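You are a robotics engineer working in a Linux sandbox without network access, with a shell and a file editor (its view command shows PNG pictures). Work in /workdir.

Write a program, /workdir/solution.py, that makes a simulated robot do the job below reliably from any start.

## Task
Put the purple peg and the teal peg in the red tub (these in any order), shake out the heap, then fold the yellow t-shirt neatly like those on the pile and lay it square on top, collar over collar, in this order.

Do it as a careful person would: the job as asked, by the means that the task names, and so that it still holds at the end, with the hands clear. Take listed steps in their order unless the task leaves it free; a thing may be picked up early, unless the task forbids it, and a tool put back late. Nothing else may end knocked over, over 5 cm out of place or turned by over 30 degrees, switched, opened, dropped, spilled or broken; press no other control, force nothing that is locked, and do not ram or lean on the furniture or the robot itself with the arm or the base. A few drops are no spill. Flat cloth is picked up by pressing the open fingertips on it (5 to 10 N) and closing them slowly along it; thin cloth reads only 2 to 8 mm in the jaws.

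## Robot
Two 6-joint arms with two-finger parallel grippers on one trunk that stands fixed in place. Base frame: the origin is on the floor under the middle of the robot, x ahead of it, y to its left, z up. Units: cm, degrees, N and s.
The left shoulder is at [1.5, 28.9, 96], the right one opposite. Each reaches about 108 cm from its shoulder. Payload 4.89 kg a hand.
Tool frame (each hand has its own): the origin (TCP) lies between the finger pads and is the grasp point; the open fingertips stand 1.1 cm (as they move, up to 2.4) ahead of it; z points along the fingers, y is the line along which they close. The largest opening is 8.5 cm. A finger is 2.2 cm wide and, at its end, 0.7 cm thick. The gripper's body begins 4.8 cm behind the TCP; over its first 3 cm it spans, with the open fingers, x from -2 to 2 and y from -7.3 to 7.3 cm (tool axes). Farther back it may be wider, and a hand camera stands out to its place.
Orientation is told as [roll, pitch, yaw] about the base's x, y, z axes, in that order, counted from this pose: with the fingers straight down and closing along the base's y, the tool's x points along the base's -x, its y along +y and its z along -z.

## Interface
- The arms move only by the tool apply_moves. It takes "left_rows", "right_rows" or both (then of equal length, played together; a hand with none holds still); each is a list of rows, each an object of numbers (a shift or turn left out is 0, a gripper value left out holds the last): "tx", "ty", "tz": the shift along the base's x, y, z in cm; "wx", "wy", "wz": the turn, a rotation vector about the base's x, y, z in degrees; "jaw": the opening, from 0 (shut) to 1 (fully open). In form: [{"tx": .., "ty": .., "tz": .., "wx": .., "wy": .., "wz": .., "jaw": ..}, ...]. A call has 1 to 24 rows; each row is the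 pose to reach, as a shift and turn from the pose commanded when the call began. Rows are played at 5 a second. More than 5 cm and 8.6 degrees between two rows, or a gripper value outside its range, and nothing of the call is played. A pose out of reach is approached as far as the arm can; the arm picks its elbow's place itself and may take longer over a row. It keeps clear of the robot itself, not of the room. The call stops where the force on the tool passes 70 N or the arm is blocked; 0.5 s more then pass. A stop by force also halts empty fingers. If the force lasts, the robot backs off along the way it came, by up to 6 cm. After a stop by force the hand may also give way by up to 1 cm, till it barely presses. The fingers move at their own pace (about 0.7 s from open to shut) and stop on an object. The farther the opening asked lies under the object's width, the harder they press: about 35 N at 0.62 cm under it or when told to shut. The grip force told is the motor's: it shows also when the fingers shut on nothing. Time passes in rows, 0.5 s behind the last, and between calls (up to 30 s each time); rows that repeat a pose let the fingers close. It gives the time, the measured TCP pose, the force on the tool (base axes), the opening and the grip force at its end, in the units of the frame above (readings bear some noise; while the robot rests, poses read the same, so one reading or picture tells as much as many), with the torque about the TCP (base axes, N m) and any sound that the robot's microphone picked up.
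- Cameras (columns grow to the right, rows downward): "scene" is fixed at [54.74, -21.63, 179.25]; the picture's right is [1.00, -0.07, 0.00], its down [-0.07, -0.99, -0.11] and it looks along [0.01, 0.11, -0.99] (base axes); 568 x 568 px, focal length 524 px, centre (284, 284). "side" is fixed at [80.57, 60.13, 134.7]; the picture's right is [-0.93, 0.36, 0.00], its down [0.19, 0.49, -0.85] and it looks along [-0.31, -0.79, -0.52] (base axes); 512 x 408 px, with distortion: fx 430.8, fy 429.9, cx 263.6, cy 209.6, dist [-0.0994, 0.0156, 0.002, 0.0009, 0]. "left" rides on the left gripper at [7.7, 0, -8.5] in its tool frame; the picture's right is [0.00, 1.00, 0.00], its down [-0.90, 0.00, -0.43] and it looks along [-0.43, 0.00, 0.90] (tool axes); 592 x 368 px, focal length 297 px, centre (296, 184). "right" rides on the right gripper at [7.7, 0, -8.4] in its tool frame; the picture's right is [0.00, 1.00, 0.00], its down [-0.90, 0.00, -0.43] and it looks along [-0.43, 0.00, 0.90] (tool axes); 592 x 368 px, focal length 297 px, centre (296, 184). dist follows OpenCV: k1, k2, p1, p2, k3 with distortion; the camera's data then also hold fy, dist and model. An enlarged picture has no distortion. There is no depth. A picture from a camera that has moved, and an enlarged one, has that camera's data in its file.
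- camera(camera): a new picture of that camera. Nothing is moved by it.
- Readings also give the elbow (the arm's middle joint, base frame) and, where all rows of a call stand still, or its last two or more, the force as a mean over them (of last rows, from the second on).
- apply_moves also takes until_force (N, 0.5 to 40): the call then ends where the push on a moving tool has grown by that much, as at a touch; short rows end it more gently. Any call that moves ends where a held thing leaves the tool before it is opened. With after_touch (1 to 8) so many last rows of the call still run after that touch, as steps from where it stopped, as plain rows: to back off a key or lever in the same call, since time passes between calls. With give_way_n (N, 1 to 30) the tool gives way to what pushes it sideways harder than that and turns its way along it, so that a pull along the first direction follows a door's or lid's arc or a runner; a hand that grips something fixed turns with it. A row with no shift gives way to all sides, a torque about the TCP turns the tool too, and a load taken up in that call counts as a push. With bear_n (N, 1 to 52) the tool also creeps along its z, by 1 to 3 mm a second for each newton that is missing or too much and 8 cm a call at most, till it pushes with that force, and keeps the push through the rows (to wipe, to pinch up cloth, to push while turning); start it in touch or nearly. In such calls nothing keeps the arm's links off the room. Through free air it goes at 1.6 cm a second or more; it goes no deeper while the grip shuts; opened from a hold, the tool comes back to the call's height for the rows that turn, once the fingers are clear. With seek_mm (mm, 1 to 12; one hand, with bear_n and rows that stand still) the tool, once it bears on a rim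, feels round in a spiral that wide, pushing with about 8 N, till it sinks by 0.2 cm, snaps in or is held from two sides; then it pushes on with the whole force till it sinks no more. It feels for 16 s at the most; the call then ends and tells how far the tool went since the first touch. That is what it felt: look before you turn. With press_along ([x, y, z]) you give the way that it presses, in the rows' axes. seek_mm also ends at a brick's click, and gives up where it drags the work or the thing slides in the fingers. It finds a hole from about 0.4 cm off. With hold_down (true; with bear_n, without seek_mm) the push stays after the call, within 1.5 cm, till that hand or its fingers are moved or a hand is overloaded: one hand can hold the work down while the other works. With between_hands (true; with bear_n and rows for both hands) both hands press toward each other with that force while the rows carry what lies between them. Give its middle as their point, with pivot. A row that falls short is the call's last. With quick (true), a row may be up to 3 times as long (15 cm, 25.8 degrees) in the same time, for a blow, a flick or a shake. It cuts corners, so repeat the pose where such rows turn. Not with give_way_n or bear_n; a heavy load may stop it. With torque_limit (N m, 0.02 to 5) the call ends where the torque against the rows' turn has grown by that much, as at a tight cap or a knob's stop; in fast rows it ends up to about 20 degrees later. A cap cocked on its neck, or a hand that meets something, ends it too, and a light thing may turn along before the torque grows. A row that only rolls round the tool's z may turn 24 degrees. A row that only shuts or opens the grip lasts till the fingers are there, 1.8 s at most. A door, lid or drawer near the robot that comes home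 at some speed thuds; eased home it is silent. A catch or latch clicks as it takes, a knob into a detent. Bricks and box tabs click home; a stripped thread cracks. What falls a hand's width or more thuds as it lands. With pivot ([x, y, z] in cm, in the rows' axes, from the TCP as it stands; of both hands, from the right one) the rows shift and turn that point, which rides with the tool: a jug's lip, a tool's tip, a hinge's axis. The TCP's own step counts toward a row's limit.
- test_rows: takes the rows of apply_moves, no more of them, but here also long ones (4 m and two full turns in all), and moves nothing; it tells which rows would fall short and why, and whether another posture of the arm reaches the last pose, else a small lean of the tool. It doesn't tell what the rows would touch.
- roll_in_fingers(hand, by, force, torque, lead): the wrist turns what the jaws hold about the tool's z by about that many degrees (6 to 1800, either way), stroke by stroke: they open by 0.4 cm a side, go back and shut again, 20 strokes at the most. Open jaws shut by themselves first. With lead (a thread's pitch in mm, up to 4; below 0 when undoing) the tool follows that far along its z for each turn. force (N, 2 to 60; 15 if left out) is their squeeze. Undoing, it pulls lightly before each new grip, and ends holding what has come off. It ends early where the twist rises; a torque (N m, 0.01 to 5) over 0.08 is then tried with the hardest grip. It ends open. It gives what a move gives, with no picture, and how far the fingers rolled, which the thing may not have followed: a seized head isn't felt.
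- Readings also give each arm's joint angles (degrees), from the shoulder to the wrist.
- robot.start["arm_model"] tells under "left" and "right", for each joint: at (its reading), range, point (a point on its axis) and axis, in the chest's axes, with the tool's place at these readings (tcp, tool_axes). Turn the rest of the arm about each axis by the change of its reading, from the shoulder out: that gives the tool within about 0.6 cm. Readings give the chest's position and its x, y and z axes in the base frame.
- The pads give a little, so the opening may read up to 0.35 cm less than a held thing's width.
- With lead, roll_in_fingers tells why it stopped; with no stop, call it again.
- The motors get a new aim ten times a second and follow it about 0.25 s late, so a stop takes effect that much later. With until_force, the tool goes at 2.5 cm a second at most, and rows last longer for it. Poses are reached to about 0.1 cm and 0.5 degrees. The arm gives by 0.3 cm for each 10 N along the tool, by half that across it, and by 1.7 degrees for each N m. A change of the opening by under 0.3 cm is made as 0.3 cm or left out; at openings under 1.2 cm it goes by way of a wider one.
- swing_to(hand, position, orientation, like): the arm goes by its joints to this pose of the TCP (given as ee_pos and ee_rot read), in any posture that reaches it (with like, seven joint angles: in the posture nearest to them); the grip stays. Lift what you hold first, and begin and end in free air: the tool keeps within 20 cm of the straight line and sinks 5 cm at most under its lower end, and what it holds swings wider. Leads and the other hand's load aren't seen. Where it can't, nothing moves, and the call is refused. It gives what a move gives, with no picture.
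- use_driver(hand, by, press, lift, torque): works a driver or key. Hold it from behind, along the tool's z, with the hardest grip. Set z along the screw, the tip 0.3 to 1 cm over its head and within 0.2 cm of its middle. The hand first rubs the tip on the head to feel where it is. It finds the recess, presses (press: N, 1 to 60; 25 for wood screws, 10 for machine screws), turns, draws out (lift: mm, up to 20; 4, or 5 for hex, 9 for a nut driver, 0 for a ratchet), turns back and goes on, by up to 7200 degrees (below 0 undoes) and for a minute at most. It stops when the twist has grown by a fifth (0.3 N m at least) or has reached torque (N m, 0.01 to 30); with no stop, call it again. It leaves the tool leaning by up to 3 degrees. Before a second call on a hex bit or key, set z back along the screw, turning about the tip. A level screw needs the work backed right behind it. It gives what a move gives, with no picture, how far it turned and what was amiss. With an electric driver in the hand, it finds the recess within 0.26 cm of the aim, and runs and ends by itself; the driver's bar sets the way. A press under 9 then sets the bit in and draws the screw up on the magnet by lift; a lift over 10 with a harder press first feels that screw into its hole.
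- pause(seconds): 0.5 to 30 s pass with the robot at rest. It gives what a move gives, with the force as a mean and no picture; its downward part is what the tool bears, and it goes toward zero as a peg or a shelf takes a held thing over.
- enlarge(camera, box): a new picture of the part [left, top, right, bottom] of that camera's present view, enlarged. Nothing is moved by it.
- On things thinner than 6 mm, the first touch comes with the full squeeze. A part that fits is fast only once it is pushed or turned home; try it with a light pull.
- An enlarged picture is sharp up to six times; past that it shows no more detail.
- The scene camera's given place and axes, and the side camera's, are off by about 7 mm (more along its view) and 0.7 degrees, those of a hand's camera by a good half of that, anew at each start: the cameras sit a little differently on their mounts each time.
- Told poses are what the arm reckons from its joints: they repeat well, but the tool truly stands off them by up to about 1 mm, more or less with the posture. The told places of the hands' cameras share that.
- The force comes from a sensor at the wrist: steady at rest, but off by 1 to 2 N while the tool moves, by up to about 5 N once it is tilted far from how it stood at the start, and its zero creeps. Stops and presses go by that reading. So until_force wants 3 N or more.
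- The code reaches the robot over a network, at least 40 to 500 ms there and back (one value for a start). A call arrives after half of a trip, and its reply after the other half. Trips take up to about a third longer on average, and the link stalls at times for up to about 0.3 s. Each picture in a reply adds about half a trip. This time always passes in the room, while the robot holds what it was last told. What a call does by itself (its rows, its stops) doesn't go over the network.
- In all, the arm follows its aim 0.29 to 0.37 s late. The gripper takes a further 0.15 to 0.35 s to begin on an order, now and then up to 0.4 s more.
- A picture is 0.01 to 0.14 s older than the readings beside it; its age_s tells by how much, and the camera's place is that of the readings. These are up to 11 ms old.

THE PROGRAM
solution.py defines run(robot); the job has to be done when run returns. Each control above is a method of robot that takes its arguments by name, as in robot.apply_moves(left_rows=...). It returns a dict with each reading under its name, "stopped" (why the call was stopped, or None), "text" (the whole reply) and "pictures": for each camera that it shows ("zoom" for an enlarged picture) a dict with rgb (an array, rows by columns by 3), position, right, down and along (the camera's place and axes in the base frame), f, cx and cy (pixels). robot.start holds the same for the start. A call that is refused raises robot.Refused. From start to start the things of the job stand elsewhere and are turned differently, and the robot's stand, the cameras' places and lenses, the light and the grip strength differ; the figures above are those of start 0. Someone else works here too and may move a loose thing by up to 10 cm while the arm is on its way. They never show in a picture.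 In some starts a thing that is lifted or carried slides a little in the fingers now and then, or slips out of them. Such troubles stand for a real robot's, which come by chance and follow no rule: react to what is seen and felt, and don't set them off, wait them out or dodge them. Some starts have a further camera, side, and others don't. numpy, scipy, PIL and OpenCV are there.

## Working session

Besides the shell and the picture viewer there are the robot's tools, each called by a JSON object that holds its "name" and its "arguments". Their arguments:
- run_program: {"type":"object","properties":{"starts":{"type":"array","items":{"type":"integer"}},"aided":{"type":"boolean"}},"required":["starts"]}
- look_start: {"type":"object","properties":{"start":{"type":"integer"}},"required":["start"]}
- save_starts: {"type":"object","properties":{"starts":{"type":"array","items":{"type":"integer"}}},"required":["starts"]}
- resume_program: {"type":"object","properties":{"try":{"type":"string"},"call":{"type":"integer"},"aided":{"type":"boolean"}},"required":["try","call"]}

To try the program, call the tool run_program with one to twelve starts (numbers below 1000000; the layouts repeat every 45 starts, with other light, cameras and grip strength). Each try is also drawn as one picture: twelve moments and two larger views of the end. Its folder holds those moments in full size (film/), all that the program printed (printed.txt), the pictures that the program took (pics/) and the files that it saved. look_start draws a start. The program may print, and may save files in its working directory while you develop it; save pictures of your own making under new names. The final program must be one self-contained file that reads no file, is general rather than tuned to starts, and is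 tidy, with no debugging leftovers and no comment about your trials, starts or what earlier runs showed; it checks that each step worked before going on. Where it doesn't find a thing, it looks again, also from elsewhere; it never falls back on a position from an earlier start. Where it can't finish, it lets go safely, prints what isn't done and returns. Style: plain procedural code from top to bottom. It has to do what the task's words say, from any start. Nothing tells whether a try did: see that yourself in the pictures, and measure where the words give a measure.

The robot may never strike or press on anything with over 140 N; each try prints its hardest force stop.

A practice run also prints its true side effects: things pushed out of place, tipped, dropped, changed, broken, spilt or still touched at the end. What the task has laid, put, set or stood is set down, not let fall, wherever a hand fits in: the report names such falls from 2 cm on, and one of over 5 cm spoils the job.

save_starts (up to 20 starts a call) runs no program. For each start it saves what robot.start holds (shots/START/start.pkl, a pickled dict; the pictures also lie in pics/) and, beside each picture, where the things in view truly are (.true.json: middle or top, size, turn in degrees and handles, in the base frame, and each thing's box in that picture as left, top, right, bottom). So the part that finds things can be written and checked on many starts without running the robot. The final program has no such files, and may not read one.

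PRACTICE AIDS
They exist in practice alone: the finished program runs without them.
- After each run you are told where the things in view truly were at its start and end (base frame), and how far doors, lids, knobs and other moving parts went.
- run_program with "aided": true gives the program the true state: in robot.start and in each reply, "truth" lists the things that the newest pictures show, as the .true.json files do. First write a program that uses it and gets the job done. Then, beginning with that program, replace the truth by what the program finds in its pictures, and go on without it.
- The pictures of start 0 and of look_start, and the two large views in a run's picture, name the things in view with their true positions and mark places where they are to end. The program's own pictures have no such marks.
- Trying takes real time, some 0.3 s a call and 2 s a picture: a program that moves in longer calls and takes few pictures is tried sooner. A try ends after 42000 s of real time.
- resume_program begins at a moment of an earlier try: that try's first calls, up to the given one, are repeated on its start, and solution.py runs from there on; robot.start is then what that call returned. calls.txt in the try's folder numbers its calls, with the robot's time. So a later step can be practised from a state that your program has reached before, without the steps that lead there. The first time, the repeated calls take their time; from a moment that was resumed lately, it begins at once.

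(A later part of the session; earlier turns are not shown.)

View /workdir/pics/m.png

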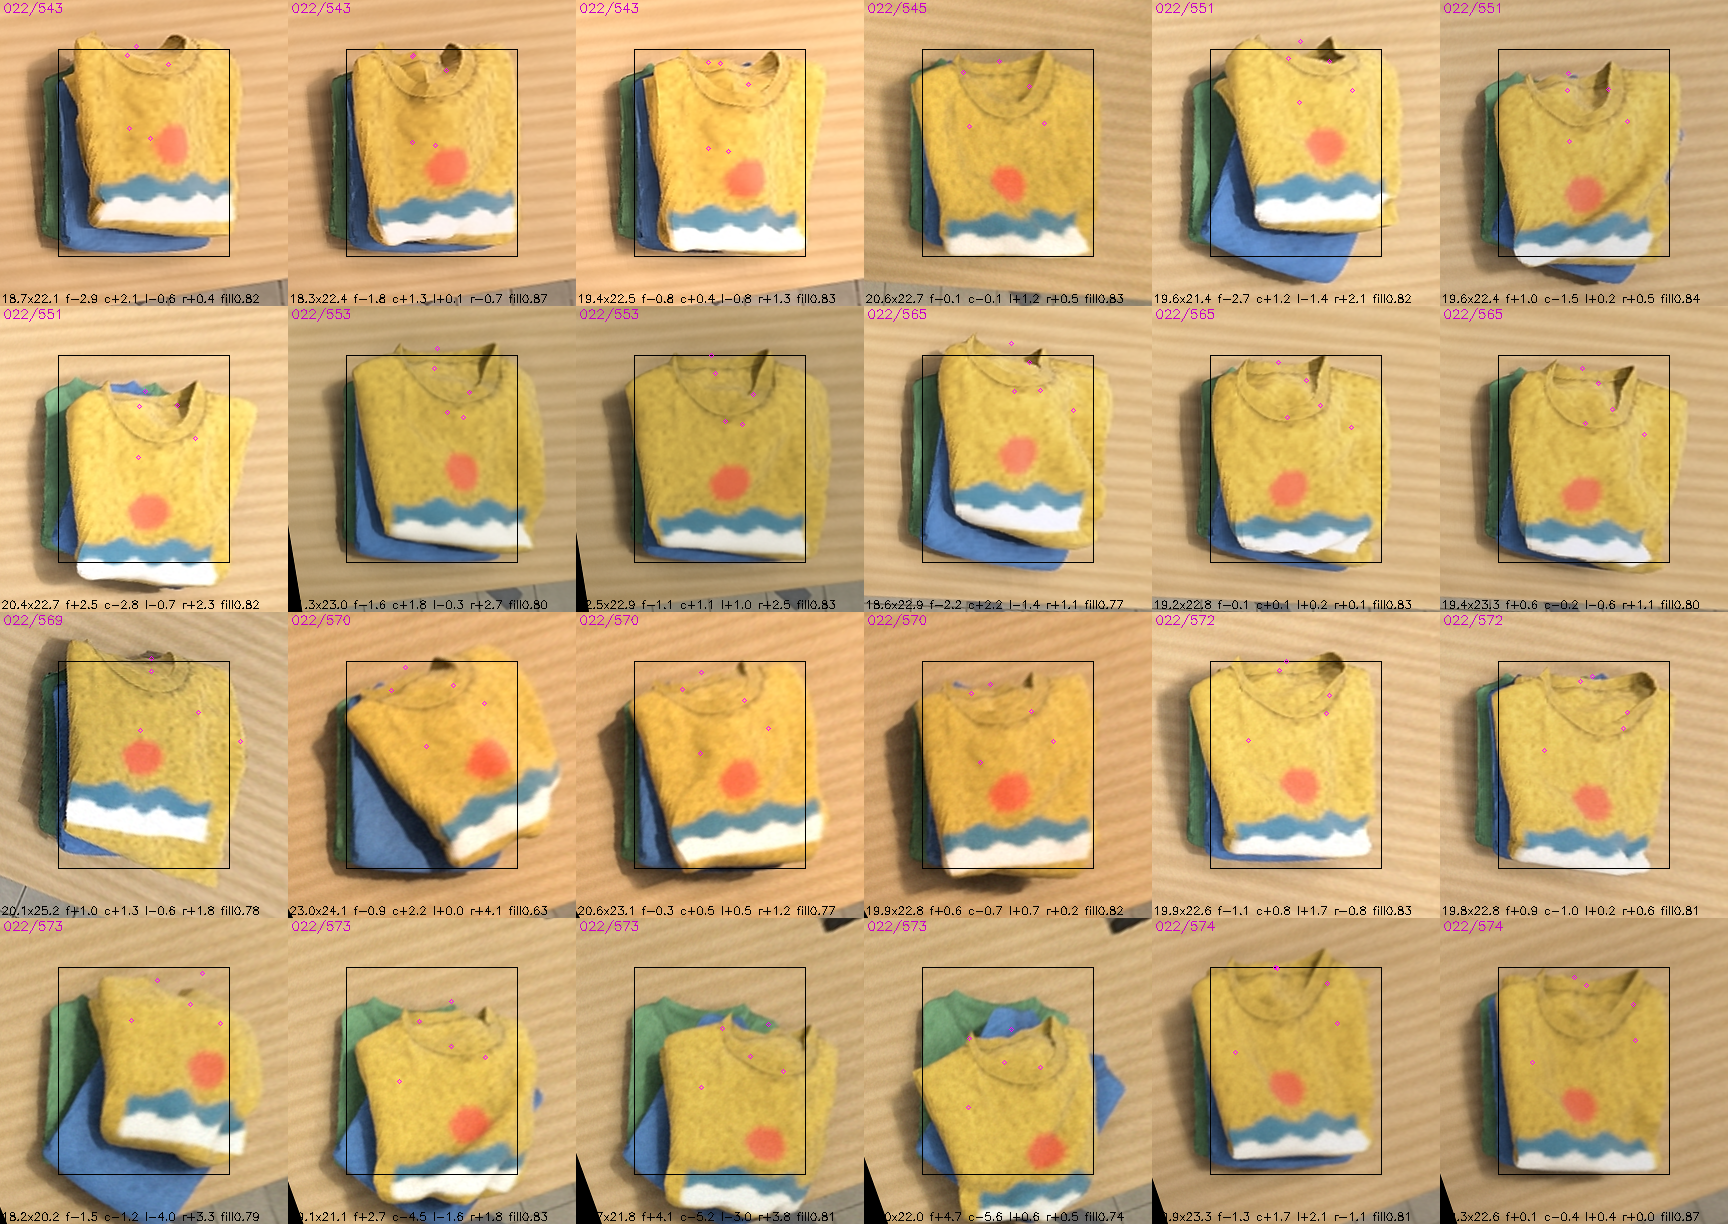

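```bash
cd /workdir; ls; wc -l src/p/*.py; cat build.sh; cat src/p/1_head.py
```

```text
bak
build.sh
chain.py
col.py
fit2.py
fitcol.py
layouts.pkl
lib.py
mk.sh
mock.py
mock0.py
mockall.sh
mont.py
ortho.py
pics
runs
score.py
shots
solution.py
src
start0
sub.py
tab.py
view.py
  192 src/p/1_head.py
  252 src/p/2_arm.py
  271 src/p/3_see.py
  116 src/p/4_pegs.py
  651 src/p/5_cloth.py
 1482 total
#!/bin/bash
# build.sh dev [variants.py] | final
cd /workdir
if [ "$1" = final ]; then cat src/p/*.py | grep -v '#dev$' > solution.py
else (cat src/p/*.py src/dev.py; if [ -n "$2" ]; then cat "$2"; else echo 'VARIANTS = {}'; fi) > solution.py; fi
python3 -c "import ast;ast.parse(open('/workdir/solution.py').read())"; wc -l solution.py
"""Put two pegs in a tub, then shake out a t-shirt, fold it and lay it on a pile.

Units are cm, degrees and N, in the robot's base frame. The pose of a hand is the
vector [x, y, z, yaw, lean_x, lean_y, opening]: where its shut fingertips are, its
roll about the fingers, which way and how far the fingers lean from straight down,
and the gap between the jaws.
"""
import cv2
import numpy as np
from scipy import ndimage
from scipy.spatial.transform import Rotation

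HANDS = ("left", "right")
SIDE = {"left": 1, "right": -1}
FULL_OPENING = 8.5
FINGER_LENGTH = 2.4          # from the TCP to the shut fingertips
FINGERS_DOWN = np.diag([-1.0, 1.0, -1.0])

# The arms: the foot of each, the link lengths, and how far the wrist may be from the foot.
ARM_FOOT = {"left": np.array([6.0, 42.0, 96.0]), "right": np.array([6.0, -42.0, 96.0])}
UPPER_ARM, FOREARM, WRIST_OFFSET, WRIST_LINK, TOOL_LENGTH = 42.5, 39.2, 13.4, 10.0, 26.6
MAX_STRETCH = 80.4
MAX_ROLL = 165.0
MAX_REACH = 105.5            # of the fingertips, near the table

# Balls that cover an arm. Each row: the share of the upper arm and of the forearm, then cm
# inward, along the wrist link, and along the tool's z, x and y, and last the radius.
BALLS = np.array(
    [[share, 0, 13.8, 0, 0, 0, 0, 9.5] for share in (0.5, 0.75, 1)]
    + [[1, 0, 1, 0, 0, 0, 0, 9.0]]
    + [[1, share, 1, 0, 0, 0, 0, 5.5] for share in (0.25, 0.45, 0.65, 0.85)]
    + [[1, 1, inward, 0, 0, 0, 0, 4.5] for inward in (-1, 6)]
    + [[1, 1, 13.4, link, 0, 0, 0, 5.7] for link in (-3, 1, 5)]
    + [[1, 1, 13.4, 10, along, 0, 0, 4.5] for along in (-3, 0.5, 4, 8, 12, 15.5)]
    + [[1, 1, 13.4, 10, 15.7, 7.7, 0, 3.3]]
    + [[1, 1, 13.4, 10, 18.8, 0, jaw, 2.7] for jaw in (-1, 1)]
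    + [[1, 1, 13.4, 10, 24.4, 0, jaw, 1.0] for jaw in (-0.75, 0.75)])
LOW_BALLS = slice(6, None)   # those that can come near the table

# The map of the table top, indexed by x and y.
CELL = 0.25
MAP_CORNER = np.array([20.0, -85.0])
MAP = np.stack(np.meshgrid(np.arange(480), np.arange(600), indexing="ij"), -1) * CELL + MAP_CORNER

CRUISE = 15.0                # height over the table at which empty hands cross it
RIM_HEIGHT = 8.5             # of the tall things on the table
RIM_MARGIN = 0.5             # how far a rim may stand out beyond where it is seen
ELBOW_ROOM = 5.5             # how far a pinching hand wants to be from a rim
HELD_WIDTH = 0.08            # shut jaws that read more than this hold something
THICKEST_CLOTH = 1.9         # and cloth reads less than this

# Pinching cloth.
HEAP_OPENING = 5.5           # of the jaws, for a heap
EDGE_OPENING = 4.2           # for a flat edge
FOLD_OPENING = 5.0           # for the thick edge of a folded shirt
EDGE_CLEARANCE = 1.5         # how far outside a cloth's edge the outer finger comes down
EDGE_BITE = EDGE_OPENING - EDGE_CLEARANCE
EDGE_FOLLOW = 0.7            # the share of a finger's stroke by which the hand follows it inward

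# Shaking out.
SLEEVE_DROP = 28.0           # how far the shirt hangs down from its sleeves
HEM_DROP = 39.5              # and from its hem
SWING_REACH = 36.0           # how far past the hem's place the hands swing

# Folding.
FOLD_ARCH = 0.8              # the height of a carried edge's way, as a share of half its span
FOLD_LEAN = 12.0             # of the hands as they lay an edge down
WIDTH_MARGIN = -0.3          # what is added to the pile's width to space the folds, which spread
LENGTH_MARGIN = 0.4          # and to its length
TAPER = 1.5                  # how much farther in each side is folded at the hem than at the collar
FOLD_CREEPS = (0.45, -0.25)  # how far the left and the right fold creep in past their lines
COLLAR_SHIFT = 1.3           # turning the shirt shears its layers; the folds are set off to the left
HEM_SHIFT = 1.0              # by this much at the collar and at the hem, so that they end up centred

# Turning the folded shirt front up.
STICKING_OUT = 3.3           # a corner that lies this far outside its place is tucked in first
LAY_DRAG = 3.0               # how far it is drawn along the table as it is laid down
LAY_LEAN = 15.0              # of the hands as they do so
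FLIP_ANGLES = (125, 130, 135, 140, 145)  # directions for its collar then, the best first

# Drawing it onto the pile.
CORNER_PITCH = 32.0          # the lean of the hand as it pinches the corner
DRAG_PITCH = 16.0            # and as it draws
DRAG_REACH = 108.8           # of the fingertips, above the pile
DRAG_LIFT = 10.5             # how high over the pile the corner is carried
DRAG_DESCENT = 1.6           # the slope at which it comes down
DRAG_CENTRE = 2.5            # how far toward the collar from the shirt's middle its friction acts
DRAG_SPREAD = 8.0            # the mean distance of the friction from there
LOOK_DISTANCE = 17.0         # how far before the goal the trailing shirt is looked at
HEADING_AIM = -3.5           # the trailing error at which it ends straight
TURN_PER_SWERVE = 3.9        # degrees that it turns for each cm by which the way is bent
SWERVES = (-1.5, 5.5)        # the most by which it is bent outward and inward
OVERSHOOT = np.array([1.4, 0.7])  # how far the shirt lags behind the hand: ahead, to the left
CRAMPED_OVERSHOOT = 0.3      # and ahead, where the way runs along the end of the arm's reach
ASKEW_SHIFT = np.array([0.85, -1.25])  # how the goal is moved for each cm of bend that there is no room for

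# Squaring it up there.
TUG_EFFECT = np.array([[-0.58, 0.28, 0.8],    # of each cm of a tug back at the left corner, and of each cm outward:
                       [-0.17, 0.21, -3.1]])  # how far the shirt moves ahead and to the left, and how it turns
PLEAT_SLACK = 0.4            # how far a pinching hand draws back before the cloth follows
ERROR_WEIGHTS = np.array([1, 1, 0.2])  # of these three errors
LEAST_GAIN = 1.0             # in the sum of their squares, that is worth a tug
USUAL_SKEW = 2.0             # of the sides of a shirt that lies square
PILE_ROUNDING = 0.9          # how far the pile's edges bulge beyond its top
COLLAR_STAND = 1.4           # how far a collar stands out beyond the shoulders
TOLERANCE = 2.5              # how far an edge may lie off the pile's

state = {}


class Mishap(Exception):
    """A step went wrong in a way that a new attempt may mend."""


class Missed(Mishap):
    """A pinch failed and left the shirt much as it lay."""


class GiveUp(Exception):
    """The job cannot be finished."""


# ---------------------------------------------------------------- plane geometry

def heading(angle):
    return np.array([np.cos(np.radians(angle)), np.sin(np.radians(angle))])


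def angle_of(vector):
    return np.degrees(np.arctan2(vector[1], vector[0]))


def left_of(vector):
    return np.array([-vector[1], vector[0]])


def axes_of(axis):
    """The rows that turn (ahead, to the left) along this axis into x and y."""
    return np.array([axis, left_of(axis)])


def unit(vector):
    return vector / (np.linalg.norm(vector, axis=-1, keepdims=True) + 1e-9)


def wrap(angle, period=360.0):
    return (angle + period / 2) % period - period / 2


def cells(mask):
    return MAP[mask]


def map_value(layer, points):
    index = np.rint((np.asarray(points)[..., :2] - MAP_CORNER) / CELL).astype(int)
    return layer[np.clip(index[..., 0], 0, layer.shape[0] - 1), np.clip(index[..., 1], 0, layer.shape[1] - 1)]


def farthest(points, direction):
    """The middle of the few points that lie farthest in this direction."""
    if not len(points):
        raise Mishap("the shirt does not lie as expected")
    along = points @ direction
    return points[along > along.max() - 0.35].mean(0)


def rectangle(points):
    """The smallest rectangle round the points: middle, long axis, length and width."""
    middle, (first, second), angle = cv2.minAreaRect(points.astype(np.float32))
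    axis = heading(angle if first >= second else angle + 90)
    return {"middle": np.array(middle), "axis": axis, "length": max(first, second), "width": min(first, second)}


def outline(points, outward, stations):
    """How far the points reach outward at each station along the direction to its left."""
    along, across = points @ outward, points @ left_of(outward)
    return np.array([along[abs(across - station) < 0.5].max(initial=-1e3) for station in stations])


def edge_line(points, outward, one_end, other_end):
    """The straight edge on the outward side, between two points: a point of it and its normal."""
    stations = np.linspace(one_end @ left_of(outward), other_end @ left_of(outward), 33)
    reach = outline(points, outward, stations)
    along = stations - stations[16]
    slope = np.median((reach[16:] - reach[:17]) / (along[16:] - along[:17]))
    offset = np.median(reach - slope * along)
    on_line = abs(reach - offset - slope * along) < 0.5
    if on_line.sum() > 12:
        slope, offset = np.polyfit(along[on_line], reach[on_line], 1)
    return offset * outward + stations[16] * left_of(outward), unit(outward - slope * left_of(outward))
```

```bash
cd /workdir; cat src/p/5_cloth.py | sed -n 1,420p
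```

```text
# ---------------------------------------------------------------- pinching cloth

def pinch(places, across, opening, turn, follows, height, steps, lean=(0, 0)):
    """Presses each hand's open fingertips on the cloth at its place and shuts them along a direction, in so
    many steps. Each hand shifts by its follow as it shuts, and it can turn on by turn afterwards."""
    square = wrap(angle_of(across) - 90, 180)
    yaws = {hand: [yaw + twist for yaw in (square, square - 180, square + 180)
                   if abs(yaw) < 140 and abs(yaw + turn + 20 * SIDE[hand]) < 148
                   for twist in (0, -10, 10, -20, 20, -30, 30, -40, 40)] for hand in places}
    if len(places) == 1:
        travel({hand: parked(hand) for hand in HANDS if hand not in places})
    options, rows = {}, {}
    for hand, place in places.items():
        poses, costs = pitched(place, height, yaws[hand] or [square], opening, lean)
        options[hand] = poses, costs + 10 * arm_balls(hand, shifted(poses, follows[hand], 2.4))[1]
    down = choose(options)
    for hand in down:
        shut = shifted(down[hand], follows[hand], opening=0.0)
        down[hand][:3] += finger_shortening(opening) * tool_axes(down[hand][None])[0, :, 2]
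        rows[hand] = np.vstack([np.linspace(down[hand], shifted(shut, opening=1.4), steps + 1)[1:], shut])
    near_rim = map_value(state["elbow room"], list(places.values())).min() < ELBOW_ROOM
    travel({hand: shifted(down[hand], up=7.0 if near_rim else 2.4) for hand in down})
    if play(rows_through([down], 0.9), until_force=28):
        state["elbow room"] -= 1.0
        raise Missed("the fingers came down on something")
    if play(rows) or not hold_cloth(down):
        raise Missed("the fingers caught no cloth")
    hand_shots("pinch", down)  #dev


def pinch_edge(grips, across, turn=0.0, opening=EDGE_OPENING, height=0.0, lean=(0, 0)):
    """Pinches the shirt's edge at each hand's grip. The outer finger sweeps the edge toward the inner one."""
    inward = {hand: across * np.sign((state["shirt"] - grips[hand]) @ across) for hand in grips}
    pinch({hand: grips[hand] + (opening / 2 - EDGE_CLEARANCE) * inward[hand] for hand in grips}, across, opening, turn,
          {hand: EDGE_FOLLOW * opening / 2 * inward[hand] for hand in grips}, height, 4, lean)


def release(aways, opening=3.5):
    """Opens the jaws and draws each hand off the cloth in its direction."""
    move({hand: shifted(state[hand], opening=opening) for hand in aways})
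    wishes = [{hand: shifted(state[hand], share * aways[hand], up) for hand in aways} for share, up in ((1, 0.3), (1.3, 5))]
    for wish in wishes:
        for hand in wish:
            wish[hand][:2] = within_reach(hand, wish[hand][:2], max(reach_to(hand, state[hand][:2]), MAX_REACH))
    move(*with_leans(wishes), pace=2.5)


def lowered(poses, height):
    return {hand: shifted(high, up=min(state["table"] + height - high[2], 0)) for hand, high in poses.items()}


def let_go():
    """Lowers whatever the hands hold to the table, opens them and lifts them clear."""
    holding = [hand for hand in HANDS if holds(hand)]
    if any(state[hand][2] > state["table"] + 18 for hand in holding):
        for hand in HANDS:
            if hand not in holding:
                play(rows_through([{hand: shifted(state[hand], up=3)}, {hand: parked(hand)}]))
        room = np.minimum(state["room"], 16) - 0.15 * np.linalg.norm(MAP - [70, -5], axis=-1)
        state["shirt"] = MAP.reshape(-1, 2)[room.argmax()]
        across = state["shirt"] - np.mean([state[hand][:2] for hand in holding], 0)
        over = {hand: shifted(state[hand], across) for hand in holding}
        play(rows_through(with_leans([over, lowered(over, 10)]), 3.0))
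    if any(state[hand][2] > state["table"] + 3 for hand in holding):
        play(rows_through(with_leans([lowered({hand: state[hand] for hand in holding}, 2)]), 1.0), until_force=5)
    shut = [hand for hand in HANDS if state[hand][6] < 1.4]
    if shut:
        play(rows_through([{hand: shifted(state[hand], opening=4.0) for hand in shut}]))
    play(rows_through([raised({hand: state[hand] for hand in HANDS})]))


def persist(step, *arguments):
    """Runs a step that begins with a look at the shirt, and runs it again after a missed pinch."""
    for _ in range(2):
        try:
            return step(*arguments)
        except Missed as missed:
            note("MISSED", missed)  #dev
            let_go()
    return step(*arguments)


def see_shirt(height, share=0.5):
    return find_shirt(look(state["shirt"]), height, share)


# ---------------------------------------------------------------- shaking out

def find_site(footprint, reached, angles, wish):
    """The place and direction on the table at which a footprint has room and the hands reach their
    points. All are given as (ahead, to the left); reached lists (hand, point, radius)."""
    origins = MAP[::4, ::4].reshape(-1, 2)
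    origins = origins[np.linalg.norm(origins - wish, axis=1) < 30]
    best = (np.inf, None, None)
    for angle in angles:
        frame = axes_of(heading(angle))
        room = map_value(state["room"], origins[:, None] + footprint @ frame).min(1)
        cost = np.maximum(2.0 - room, 0) ** 2 + 0.04 * np.linalg.norm(origins - wish, axis=1) + abs(angle - angles[0]) / 10
        for hand, point, radius in reached:
            places = origins + point @ frame
            cost += np.maximum(reach_to(hand, places) - radius, 0) ** 2 / 30
            cost += np.maximum(ELBOW_ROOM - map_value(state["elbow room"], places), 0) ** 2 / 8
        if cost.min() < best[0]:
            best = (cost.min(), origins[cost.argmin()], frame[0])
    note("site", best[0], best[1], angle_of(best[2]))  #dev
    return best[1:]


def covering(profile):
    """Points all over a symmetric shape, given as (ahead, half width) pairs."""
    stations, halves = np.transpose(profile)
    return np.array([(ahead, share * np.interp(ahead, stations, halves))
                     for ahead in np.union1d(stations, np.arange(stations[0], stations[-1], 3))
                     for share in np.linspace(-1, 1, 11)])


def pair(middle, axis, span, height, yaws, lean=0.0):
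    """Poses for two hands that hold an edge square to the axis."""
    return {hand: pose(middle + SIDE[hand] * span / 2 * left_of(axis), height, yaws[hand], lean * axis) for hand in HANDS}


def hand_span():
    return np.linalg.norm(state["left"][:2] - state["right"][:2])


def hand_turn(places, axis):
    """By how much the line between the hands must turn to lie square to the axis."""
    return wrap(angle_of(left_of(axis)) - angle_of(places["left"][:2] - places["right"][:2]))


def draw_taut(goal):
    """Moves the hands toward a goal until the cloth between them pulls."""
    check_grip(HANDS)
    play(rows_through([goal], 0.5), until_force=3)
    check_grip(HANDS)


def hang_and_shake(middle, axis, drop, loose, widest):
    """Lifts the pinched shirt clear of the table, draws it taut between the hands and shakes it.
    Returns the hands' yaws."""
    start, span = (state["left"][:2] + state["right"][:2]) / 2, hand_span()
    turn = hand_turn(state, axis)
    loose = max(loose, span - 1)
    widest = max(widest, loose + 3)
    wishes = []
    for share, rise in ((0, 0.25), (0.15, 0.55), (0.4, 0.8), (0.7, 1)):
        wishes.append(pair(start + share * (middle - start), heading(angle_of(axis) - (1 - share) * turn),
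                           span + share * (loose - span), rise * (drop + 3),
                           {hand: state[hand][3] + share * turn for hand in HANDS}))
    yaws = {hand: state[hand][3] + turn for hand in HANDS}
    *goals, highest = with_leans(wishes + [pair(middle, axis, widest, drop + 14, yaws)])
    taut = {hand: shifted(highest[hand], up=-11) for hand in HANDS}
    inward = (loose - widest) / 2 * left_of(axis)
    move(*goals, choose({hand: leaning(shifted(taut[hand], SIDE[hand] * inward)) for hand in HANDS}))
    draw_taut(taut)
    high, = with_leans([{hand: shifted(state[hand], up=11) for hand in HANDS}])
    if play({hand: np.repeat([high[hand], state[hand]] * 2, (2, 2, 2, 4), 0) for hand in HANDS}, quick=True):
        raise Mishap("the shake was cut short")
    check_grip(HANDS)
    fixed_shots("hang")  #dev
    return yaws


def pinch_heap(points, axis):
    """Pinches a heap at the two ends of its longest span, for holding it square to the axis."""
    angle = max(range(-135, 45, 3), key=lambda each: np.ptp(points @ heading(each)))
    places = {}
    for hand in HANDS:
        end = farthest(points, -SIDE[hand] * heading(angle))
        places[hand] = points[np.linalg.norm(points - end, axis=1) < 4].mean(0)
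    note("ends", places)  #dev
    pinch(places, left_of(heading(angle)), HEAP_OPENING, hand_turn(places, axis), dict.fromkeys(HANDS, (0, 0)), 0.2, 0)


def pinch_sleeves(points, frame, axis):
    """Pinches a spread shirt by its sleeves, for holding it square to the axis."""
    upper = points[(points - frame["origin"]) @ frame["axis"] > 0.55 * frame["length"]]
    grips = {hand: farthest(upper, (-0.3, SIDE[hand]) @ axes_of(frame["axis"])) for hand in HANDS}
    note("sleeves", grips)  #dev
    pinch_edge(grips, left_of(frame["axis"]), hand_turn(grips, axis))


def shake_by_ends(frame, loose):
    """Takes the heap by its ends, or a shirt with a known frame by its sleeves, shakes it and lays it down
    sideways. The hands part by at least loose as they lift it. Returns the direction of the free edge."""
    shirt = see_shirt(0.5, 0.85)[0]
    snap("heap", shirt)  #dev
    start = SLEEVE_DROP - 3
    origin, axis = find_site(covering([(3, 10), (10, 15), (start - 8, 16.5), (start - 0.5, 16.5)]),
                             [("right", (start, -21), 98), ("right", (0, -20), 96), ("left", (0, 20), 78)],
                             [90, 86, 82, 94], state["shirt"] - [2, 19])
    if frame:
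        pinch_sleeves(cells(shirt), frame, axis)
    else:
        pinch_heap(cells(shirt), axis)
    yaws = hang_and_shake(origin + start * axis, axis, SLEEVE_DROP, loose, 44)
    move(*with_leans([pair(origin + ahead * axis, axis, hand_span() - slack, height, yaws)
                      for ahead, height, slack in ((start - 5, SLEEVE_DROP - 8, 0.5), (10, 10.5, 1), (0, 2.0, 2))]), pace=3.5)
    release(dict.fromkeys(HANDS, -0.5 * axis), 5.0)
    state["shirt"] = origin + 12 * axis
    return axis


def shake_by_hem(outward, least_area):
    """Takes the shirt, if it covers this area, by the corners of the hem that lies outward, shakes it and
    swings it out face down, with the hem toward the robot. Returns the direction of the collar."""
    shirt, views = see_shirt(0.5)
    snap("lay1", shirt); note("area", len(cells(shirt)) * CELL ** 2, least_area)  #dev
    if len(cells(shirt)) * CELL ** 2 < least_area:
        raise Mishap("the shirt is still wrapped up")
    note("print", *[print_area(shirt, views, (colour,)) for colour in ("red", "teal", "blue", "white")])  #dev
    face_up = print_area(shirt, views, ("red",)) < print_area(shirt, views, ("teal", "white")) + 1
    corners = [farthest(cells(shirt), heading(angle_of(outward) + turn)) for turn in (38, -38)]
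    along = unit(corners[0] - corners[1])
    hem, axis = find_site(covering([(-2.5, 8), (-0.5, 16), (2, 17), (6, 16), (19, 15.5), (24, 19), (30, 23), (36, 23), (41, 10)]),
                          [(hand, (ahead, aside * SIDE[hand]), 97) for hand in HANDS
                           for ahead, aside in ((SWING_REACH, 14), (32, 20), (3, 15.5))],
                          [0, -4, 4, -8, 8, -12, 12, -16, 16], state["shirt"] - [20, -7])
    ways = [dict(zip(hands, (corners[0] - 1.5 * along, corners[1] + 1.5 * along))) for hands in (HANDS, HANDS[::-1])]
    grips = min(ways if face_up else ways[::-1],
                key=lambda way: (abs(hand_turn(way, axis)) > 125, max(reach_to(hand, way[hand]) for hand in HANDS) > MAX_REACH))
    note("hem", corners, face_up, grips)  #dev
    pinch_edge(grips, left_of(along), hand_turn(grips, axis))
    yaws = hang_and_shake(hem + (SWING_REACH - 26) * axis, axis, HEM_DROP, 24, 32)

    span = min(hand_span(), 33)
    far, landed = with_leans([pair(hem + SWING_REACH * axis, axis, span, HEM_DROP + 5.5, yaws, 15),
                              pair(hem + EDGE_BITE * axis, axis, span - 1, 1.3, yaws, 20)])
    move({hand: shifted(far[hand], -26 * axis, -3) for hand in HANDS})
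    rows = {}
    for hand in HANDS:
        throw = [shifted(far[hand], back * axis, up) for back, up in ((-18, -2), (-8, -1), (0, 0), (-1, -7), (-4, -14))]
        rows[hand] = np.vstack([throw, np.linspace(throw[-1], landed[hand], 10)[1:]])
    note("swing", far, landed, [arm_balls(hand, rows[hand])[1].max() for hand in HANDS])  #dev
    if play(rows, quick=True):
        raise Mishap("the swing was cut short")
    check_grip(HANDS)
    release(dict.fromkeys(HANDS, -1.5 * axis))
    state["shirt"] = hem + 20 * axis
    return axis


def lies_flat(shirt, frame):
    """Whether the body has its full length, and its full width all the way up from the hem."""
    points, left, stations = cells(shirt) - frame["origin"], left_of(frame["axis"]), np.arange(2.5, 20, 2.5)
    widths = outline(points, left, -stations) + outline(points, -left, stations)
    note("widths", widths)  #dev
    return widths.min() > 0.63 * frame["length"] and frame["length"] > 1.2 * frame["width"]


def stray_hem(shirt, axis):
    """The direction of a hem that has landed on another side than the edge that was held, or None.
    A hem is an end of the shirt that fills a rectangle of the body's width."""
    width, depth, likeness = 1.8 * state["pile"]["width"], 10.5, {}
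    for angle in angle_of(axis) + np.arange(-120, 121, 3):
        ahead, aside = axes_of(heading(angle)) @ cells(shirt).T
        end = aside[ahead > ahead.max() - depth]
        inside = (abs(end - end.mean()) < width / 2).sum()
        likeness[angle] = inside / (width * depth / CELL ** 2 + len(end) - inside)
    best = max(likeness, key=likeness.get)
    note("stray hem", best, likeness[best])  #dev
    return heading(best) if likeness[best] > 0.865 else None


def shake_out():
    """Shakes the shirt out until it lies flat and face down. Returns its cells and its frame."""
    frame, hem, folded_area = None, None, state["pile"]["area"]
    for attempt in range(7):
        try:
            if hem is None:
                hem = persist(shake_by_ends, frame, 0 if attempt else 32)
            if attempt < FORCE_WRAP: raise Mishap("forced")  #dev
            axis = persist(shake_by_hem, hem, 0 if attempt % 3 == 2 else 1.7 * folded_area)
            shirt, views = see_shirt(0.5)
            frame = measure_shirt(shirt, axis)
            note("frame", frame); snap("lay2", shirt)  #dev
            if attempt < FORCE_REDO: hem = None; continue  #dev
            if lies_flat(shirt, frame) and print_area(shirt, views, ("teal", "white")) < 15:
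                return shirt, frame
            hem = stray_hem(shirt, axis)
            if frame["area"] < 2.8 * folded_area:
                frame = None
        except Mishap as mishap:
            note("MISHAP", mishap)  #dev
            let_go()
            frame, hem = None, None
    raise GiveUp("the shirt would not lie flat")


# ---------------------------------------------------------------- folding

def carry_over(grips, line, outward, rests):
    """Carries the edge that was pinched at the grips in an arch across a line, to rest at each hand's height."""
    wishes = []
    for angle in (35, 70, 105, 145, 180):
        wish, share = {}, angle / 180
        for hand, grip in grips.items():
            radius = max((grip - line) @ outward - EDGE_BITE, 1.0)
            beyond = (state[hand][:2] - line) @ outward
            slack = np.interp(radius, (4, 10), (-0.5, 0.6))
            aside = radius * heading(angle)[0] + (beyond - radius) * max(1 - 2 * share, 0) + slack * share
            wish[hand] = pose(within_reach(hand, state[hand][:2] + (aside - beyond) * outward),
                              FOLD_ARCH * radius * heading(angle)[1] + rests[hand] * min(1.6 * share + 0.3, 1),
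                              state[hand][3], FOLD_LEAN * share * outward)
        wishes.append(wish)
    move(*with_leans(wishes), pace=3.0)
    check_grip(grips)
    hand_shots("fold", grips)  #dev
    release(dict.fromkeys(grips, -3.0 * outward), 3.0)


def side_grips(shirt, frame, far_hand, outward):
    """Where to take a side of the shirt: its sleeve by the far hand, and by the other hand near the hem,
    where there is room."""
    points = cells(shirt)
    ahead = (points - frame["origin"]) @ frame["axis"]
    edge = np.array([farthest(points[abs(ahead - station) < 0.6], outward) for station in np.arange(2.4, 6)])
    low = edge[np.minimum(map_value(state["elbow room"], edge), ELBOW_ROOM).argmax()]
    sleeve = farthest(points[ahead > frame["length"] / 2], unit(outward + 0.3 * frame["axis"])) - 0.5 * frame["axis"]
    return {hand: sleeve if hand == far_hand else low for hand in HANDS}


def fold_side(shirt, frame, far_hand, line, outward, layers):
    """Folds what lies beyond a line in across it. Returns the shirt's cells afterwards."""
    for attempts_left in range(4, -1, -1):
        grips = side_grips(shirt, frame, far_hand, outward)
        grips = {hand: grip for hand, grip in grips.items() if (grip - line) @ outward > 2.2}
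        note("side", far_hand, grips, line, outward)  #dev
        if not grips:
            return shirt
        if not attempts_left:
            raise Mishap("a side of the shirt would not fold in")
        try:
            pinch_edge(grips, outward)
            carry_over(grips, line, outward, {hand: 1.3 + 0.5 * layers if hand == far_hand else 1.6 for hand in grips})
        except Mishap as missed:
            note("MISSED", missed)  #dev
            let_go()
        shirt = see_shirt(0.7)[0]
        snap("side", shirt)  #dev


def fold_sides(shirt, frame):
    """Folds both sides in, to the width of the pile, and the hem a little narrower so that it will not show.
    Returns the shirt's cells afterwards."""
    excess = 0.0
    for layers, hand, creep in zip((1, 2), HANDS, FOLD_CREEPS):
        outward = SIDE[hand] * left_of(frame["axis"])
        line = frame["origin"] + ((state["pile"]["width"] + WIDTH_MARGIN) / 2 - TAPER - excess / 2) * outward
        outward = unit(outward - (TAPER + SIDE[hand] * COLLAR_SHIFT) / frame["length"] * frame["axis"])
        shirt = fold_side(shirt, frame, hand, line + creep * outward, outward, layers)
        upper_half = -SIDE[hand] * frame["length"] * np.linspace(0.5, 0.85, 7)
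        excess = np.clip(np.median(outline(cells(shirt) - line, outward, upper_half)), -1.2, 1.2)
        note("excess", 0, excess)  #dev
    return shirt


def end_grip(shirt, frame, side, inset=2.1):
    """The point of a folded shirt's lower edge just inside its left (1) or right (-1) corner."""
    points = cells(shirt) - frame["origin"]
    corner = np.median(outline(points, side * left_of(frame["axis"]), -side * np.arange(3, 8)))
    aside = side * (corner - inset)
    reach = outline(points, -frame["axis"], [-aside])[0]
    return frame["origin"] + np.array([-reach, aside]) @ axes_of(frame["axis"])


def fold_hem_up(shirt, axis):
    """Folds the hem up toward the collar, to the length of the pile. If the collar lies too far off, the
    shirt is first drawn nearer."""
    for _ in range(3):
        strip = measure_shirt(shirt, axis)
        note("strip", strip)  #dev
        axis = strip["axis"]
        grips = {hand: end_grip(shirt, strip, SIDE[hand]) for hand in HANDS}
        half = strip["length"] - state["pile"]["length"] - LENGTH_MARGIN
        try:
            pinch_edge(grips, axis)
        except Missed as missed:
            note("MISSED", missed)  #dev
            let_go()
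            shirt = see_shirt(0.7)[0]
            continue
        nearer = max(reach_to(hand, grips[hand] + (2 * half - EDGE_BITE) * axis) for hand in HANDS) - 99
        note("nearer", nearer)  #dev
        if nearer > 2.5:
            move(*with_leans([{hand: shifted(state[hand], -back * axis, 6) for hand in HANDS} for back in (0, nearer - 2.2)]),
                 pace=2.5)
            grips = {hand: grips[hand] - nearer * axis for hand in HANDS}
        line = (grips["left"] + grips["right"]) / 2 + half * axis
        carry_over(grips, line, -unit(2 * half * axis + HEM_SHIFT * left_of(axis)), dict.fromkeys(HANDS, 2.8))
        state.update(shirt=line + 11 * axis, collar=axis)
        return
    raise Mishap("the hem would not fold up")


# ---------------------------------------------------------------- stacking

def see_folded(front_up):
    """The cells and the frame of the folded shirt on the table."""
    pictures = look(state["shirt"], 50)
    shirt = find_folded(pictures, 1.2)
    folded = measure_shirt(shirt, state["collar"])
    note("bundle", folded); snap("bundle", shirt)  #dev
    if any(abs(folded[size] - state["pile"][size]) > 5.5 for size in ("width", "length")):
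        raise GiveUp("the folded shirt has not the size of those on the pile")
    if front_up and print_area(shirt, [from_above(picture, 1.2) for picture in pictures], ("red", "white")) < 5:
        raise GiveUp("the folded shirt does not lie front up")
    return shirt, folded


def tuck_in():
    """Lays whatever sticks out at a side of the folded shirt back onto it. Returns its cells and its frame."""
    middle = state["shirt"]
    shirt, folded = see_folded(front_up=False)
    for hand in HANDS:
        outward = SIDE[hand] * left_of(state["collar"])
        line, tip = middle + (state["pile"]["width"] / 2 - 1) * outward, farthest(cells(shirt), outward)
        note("tuck", hand, (tip - line) @ outward)  #dev
        if (tip - line) @ outward > STICKING_OUT:
            pinch_edge({hand: tip}, outward)
```

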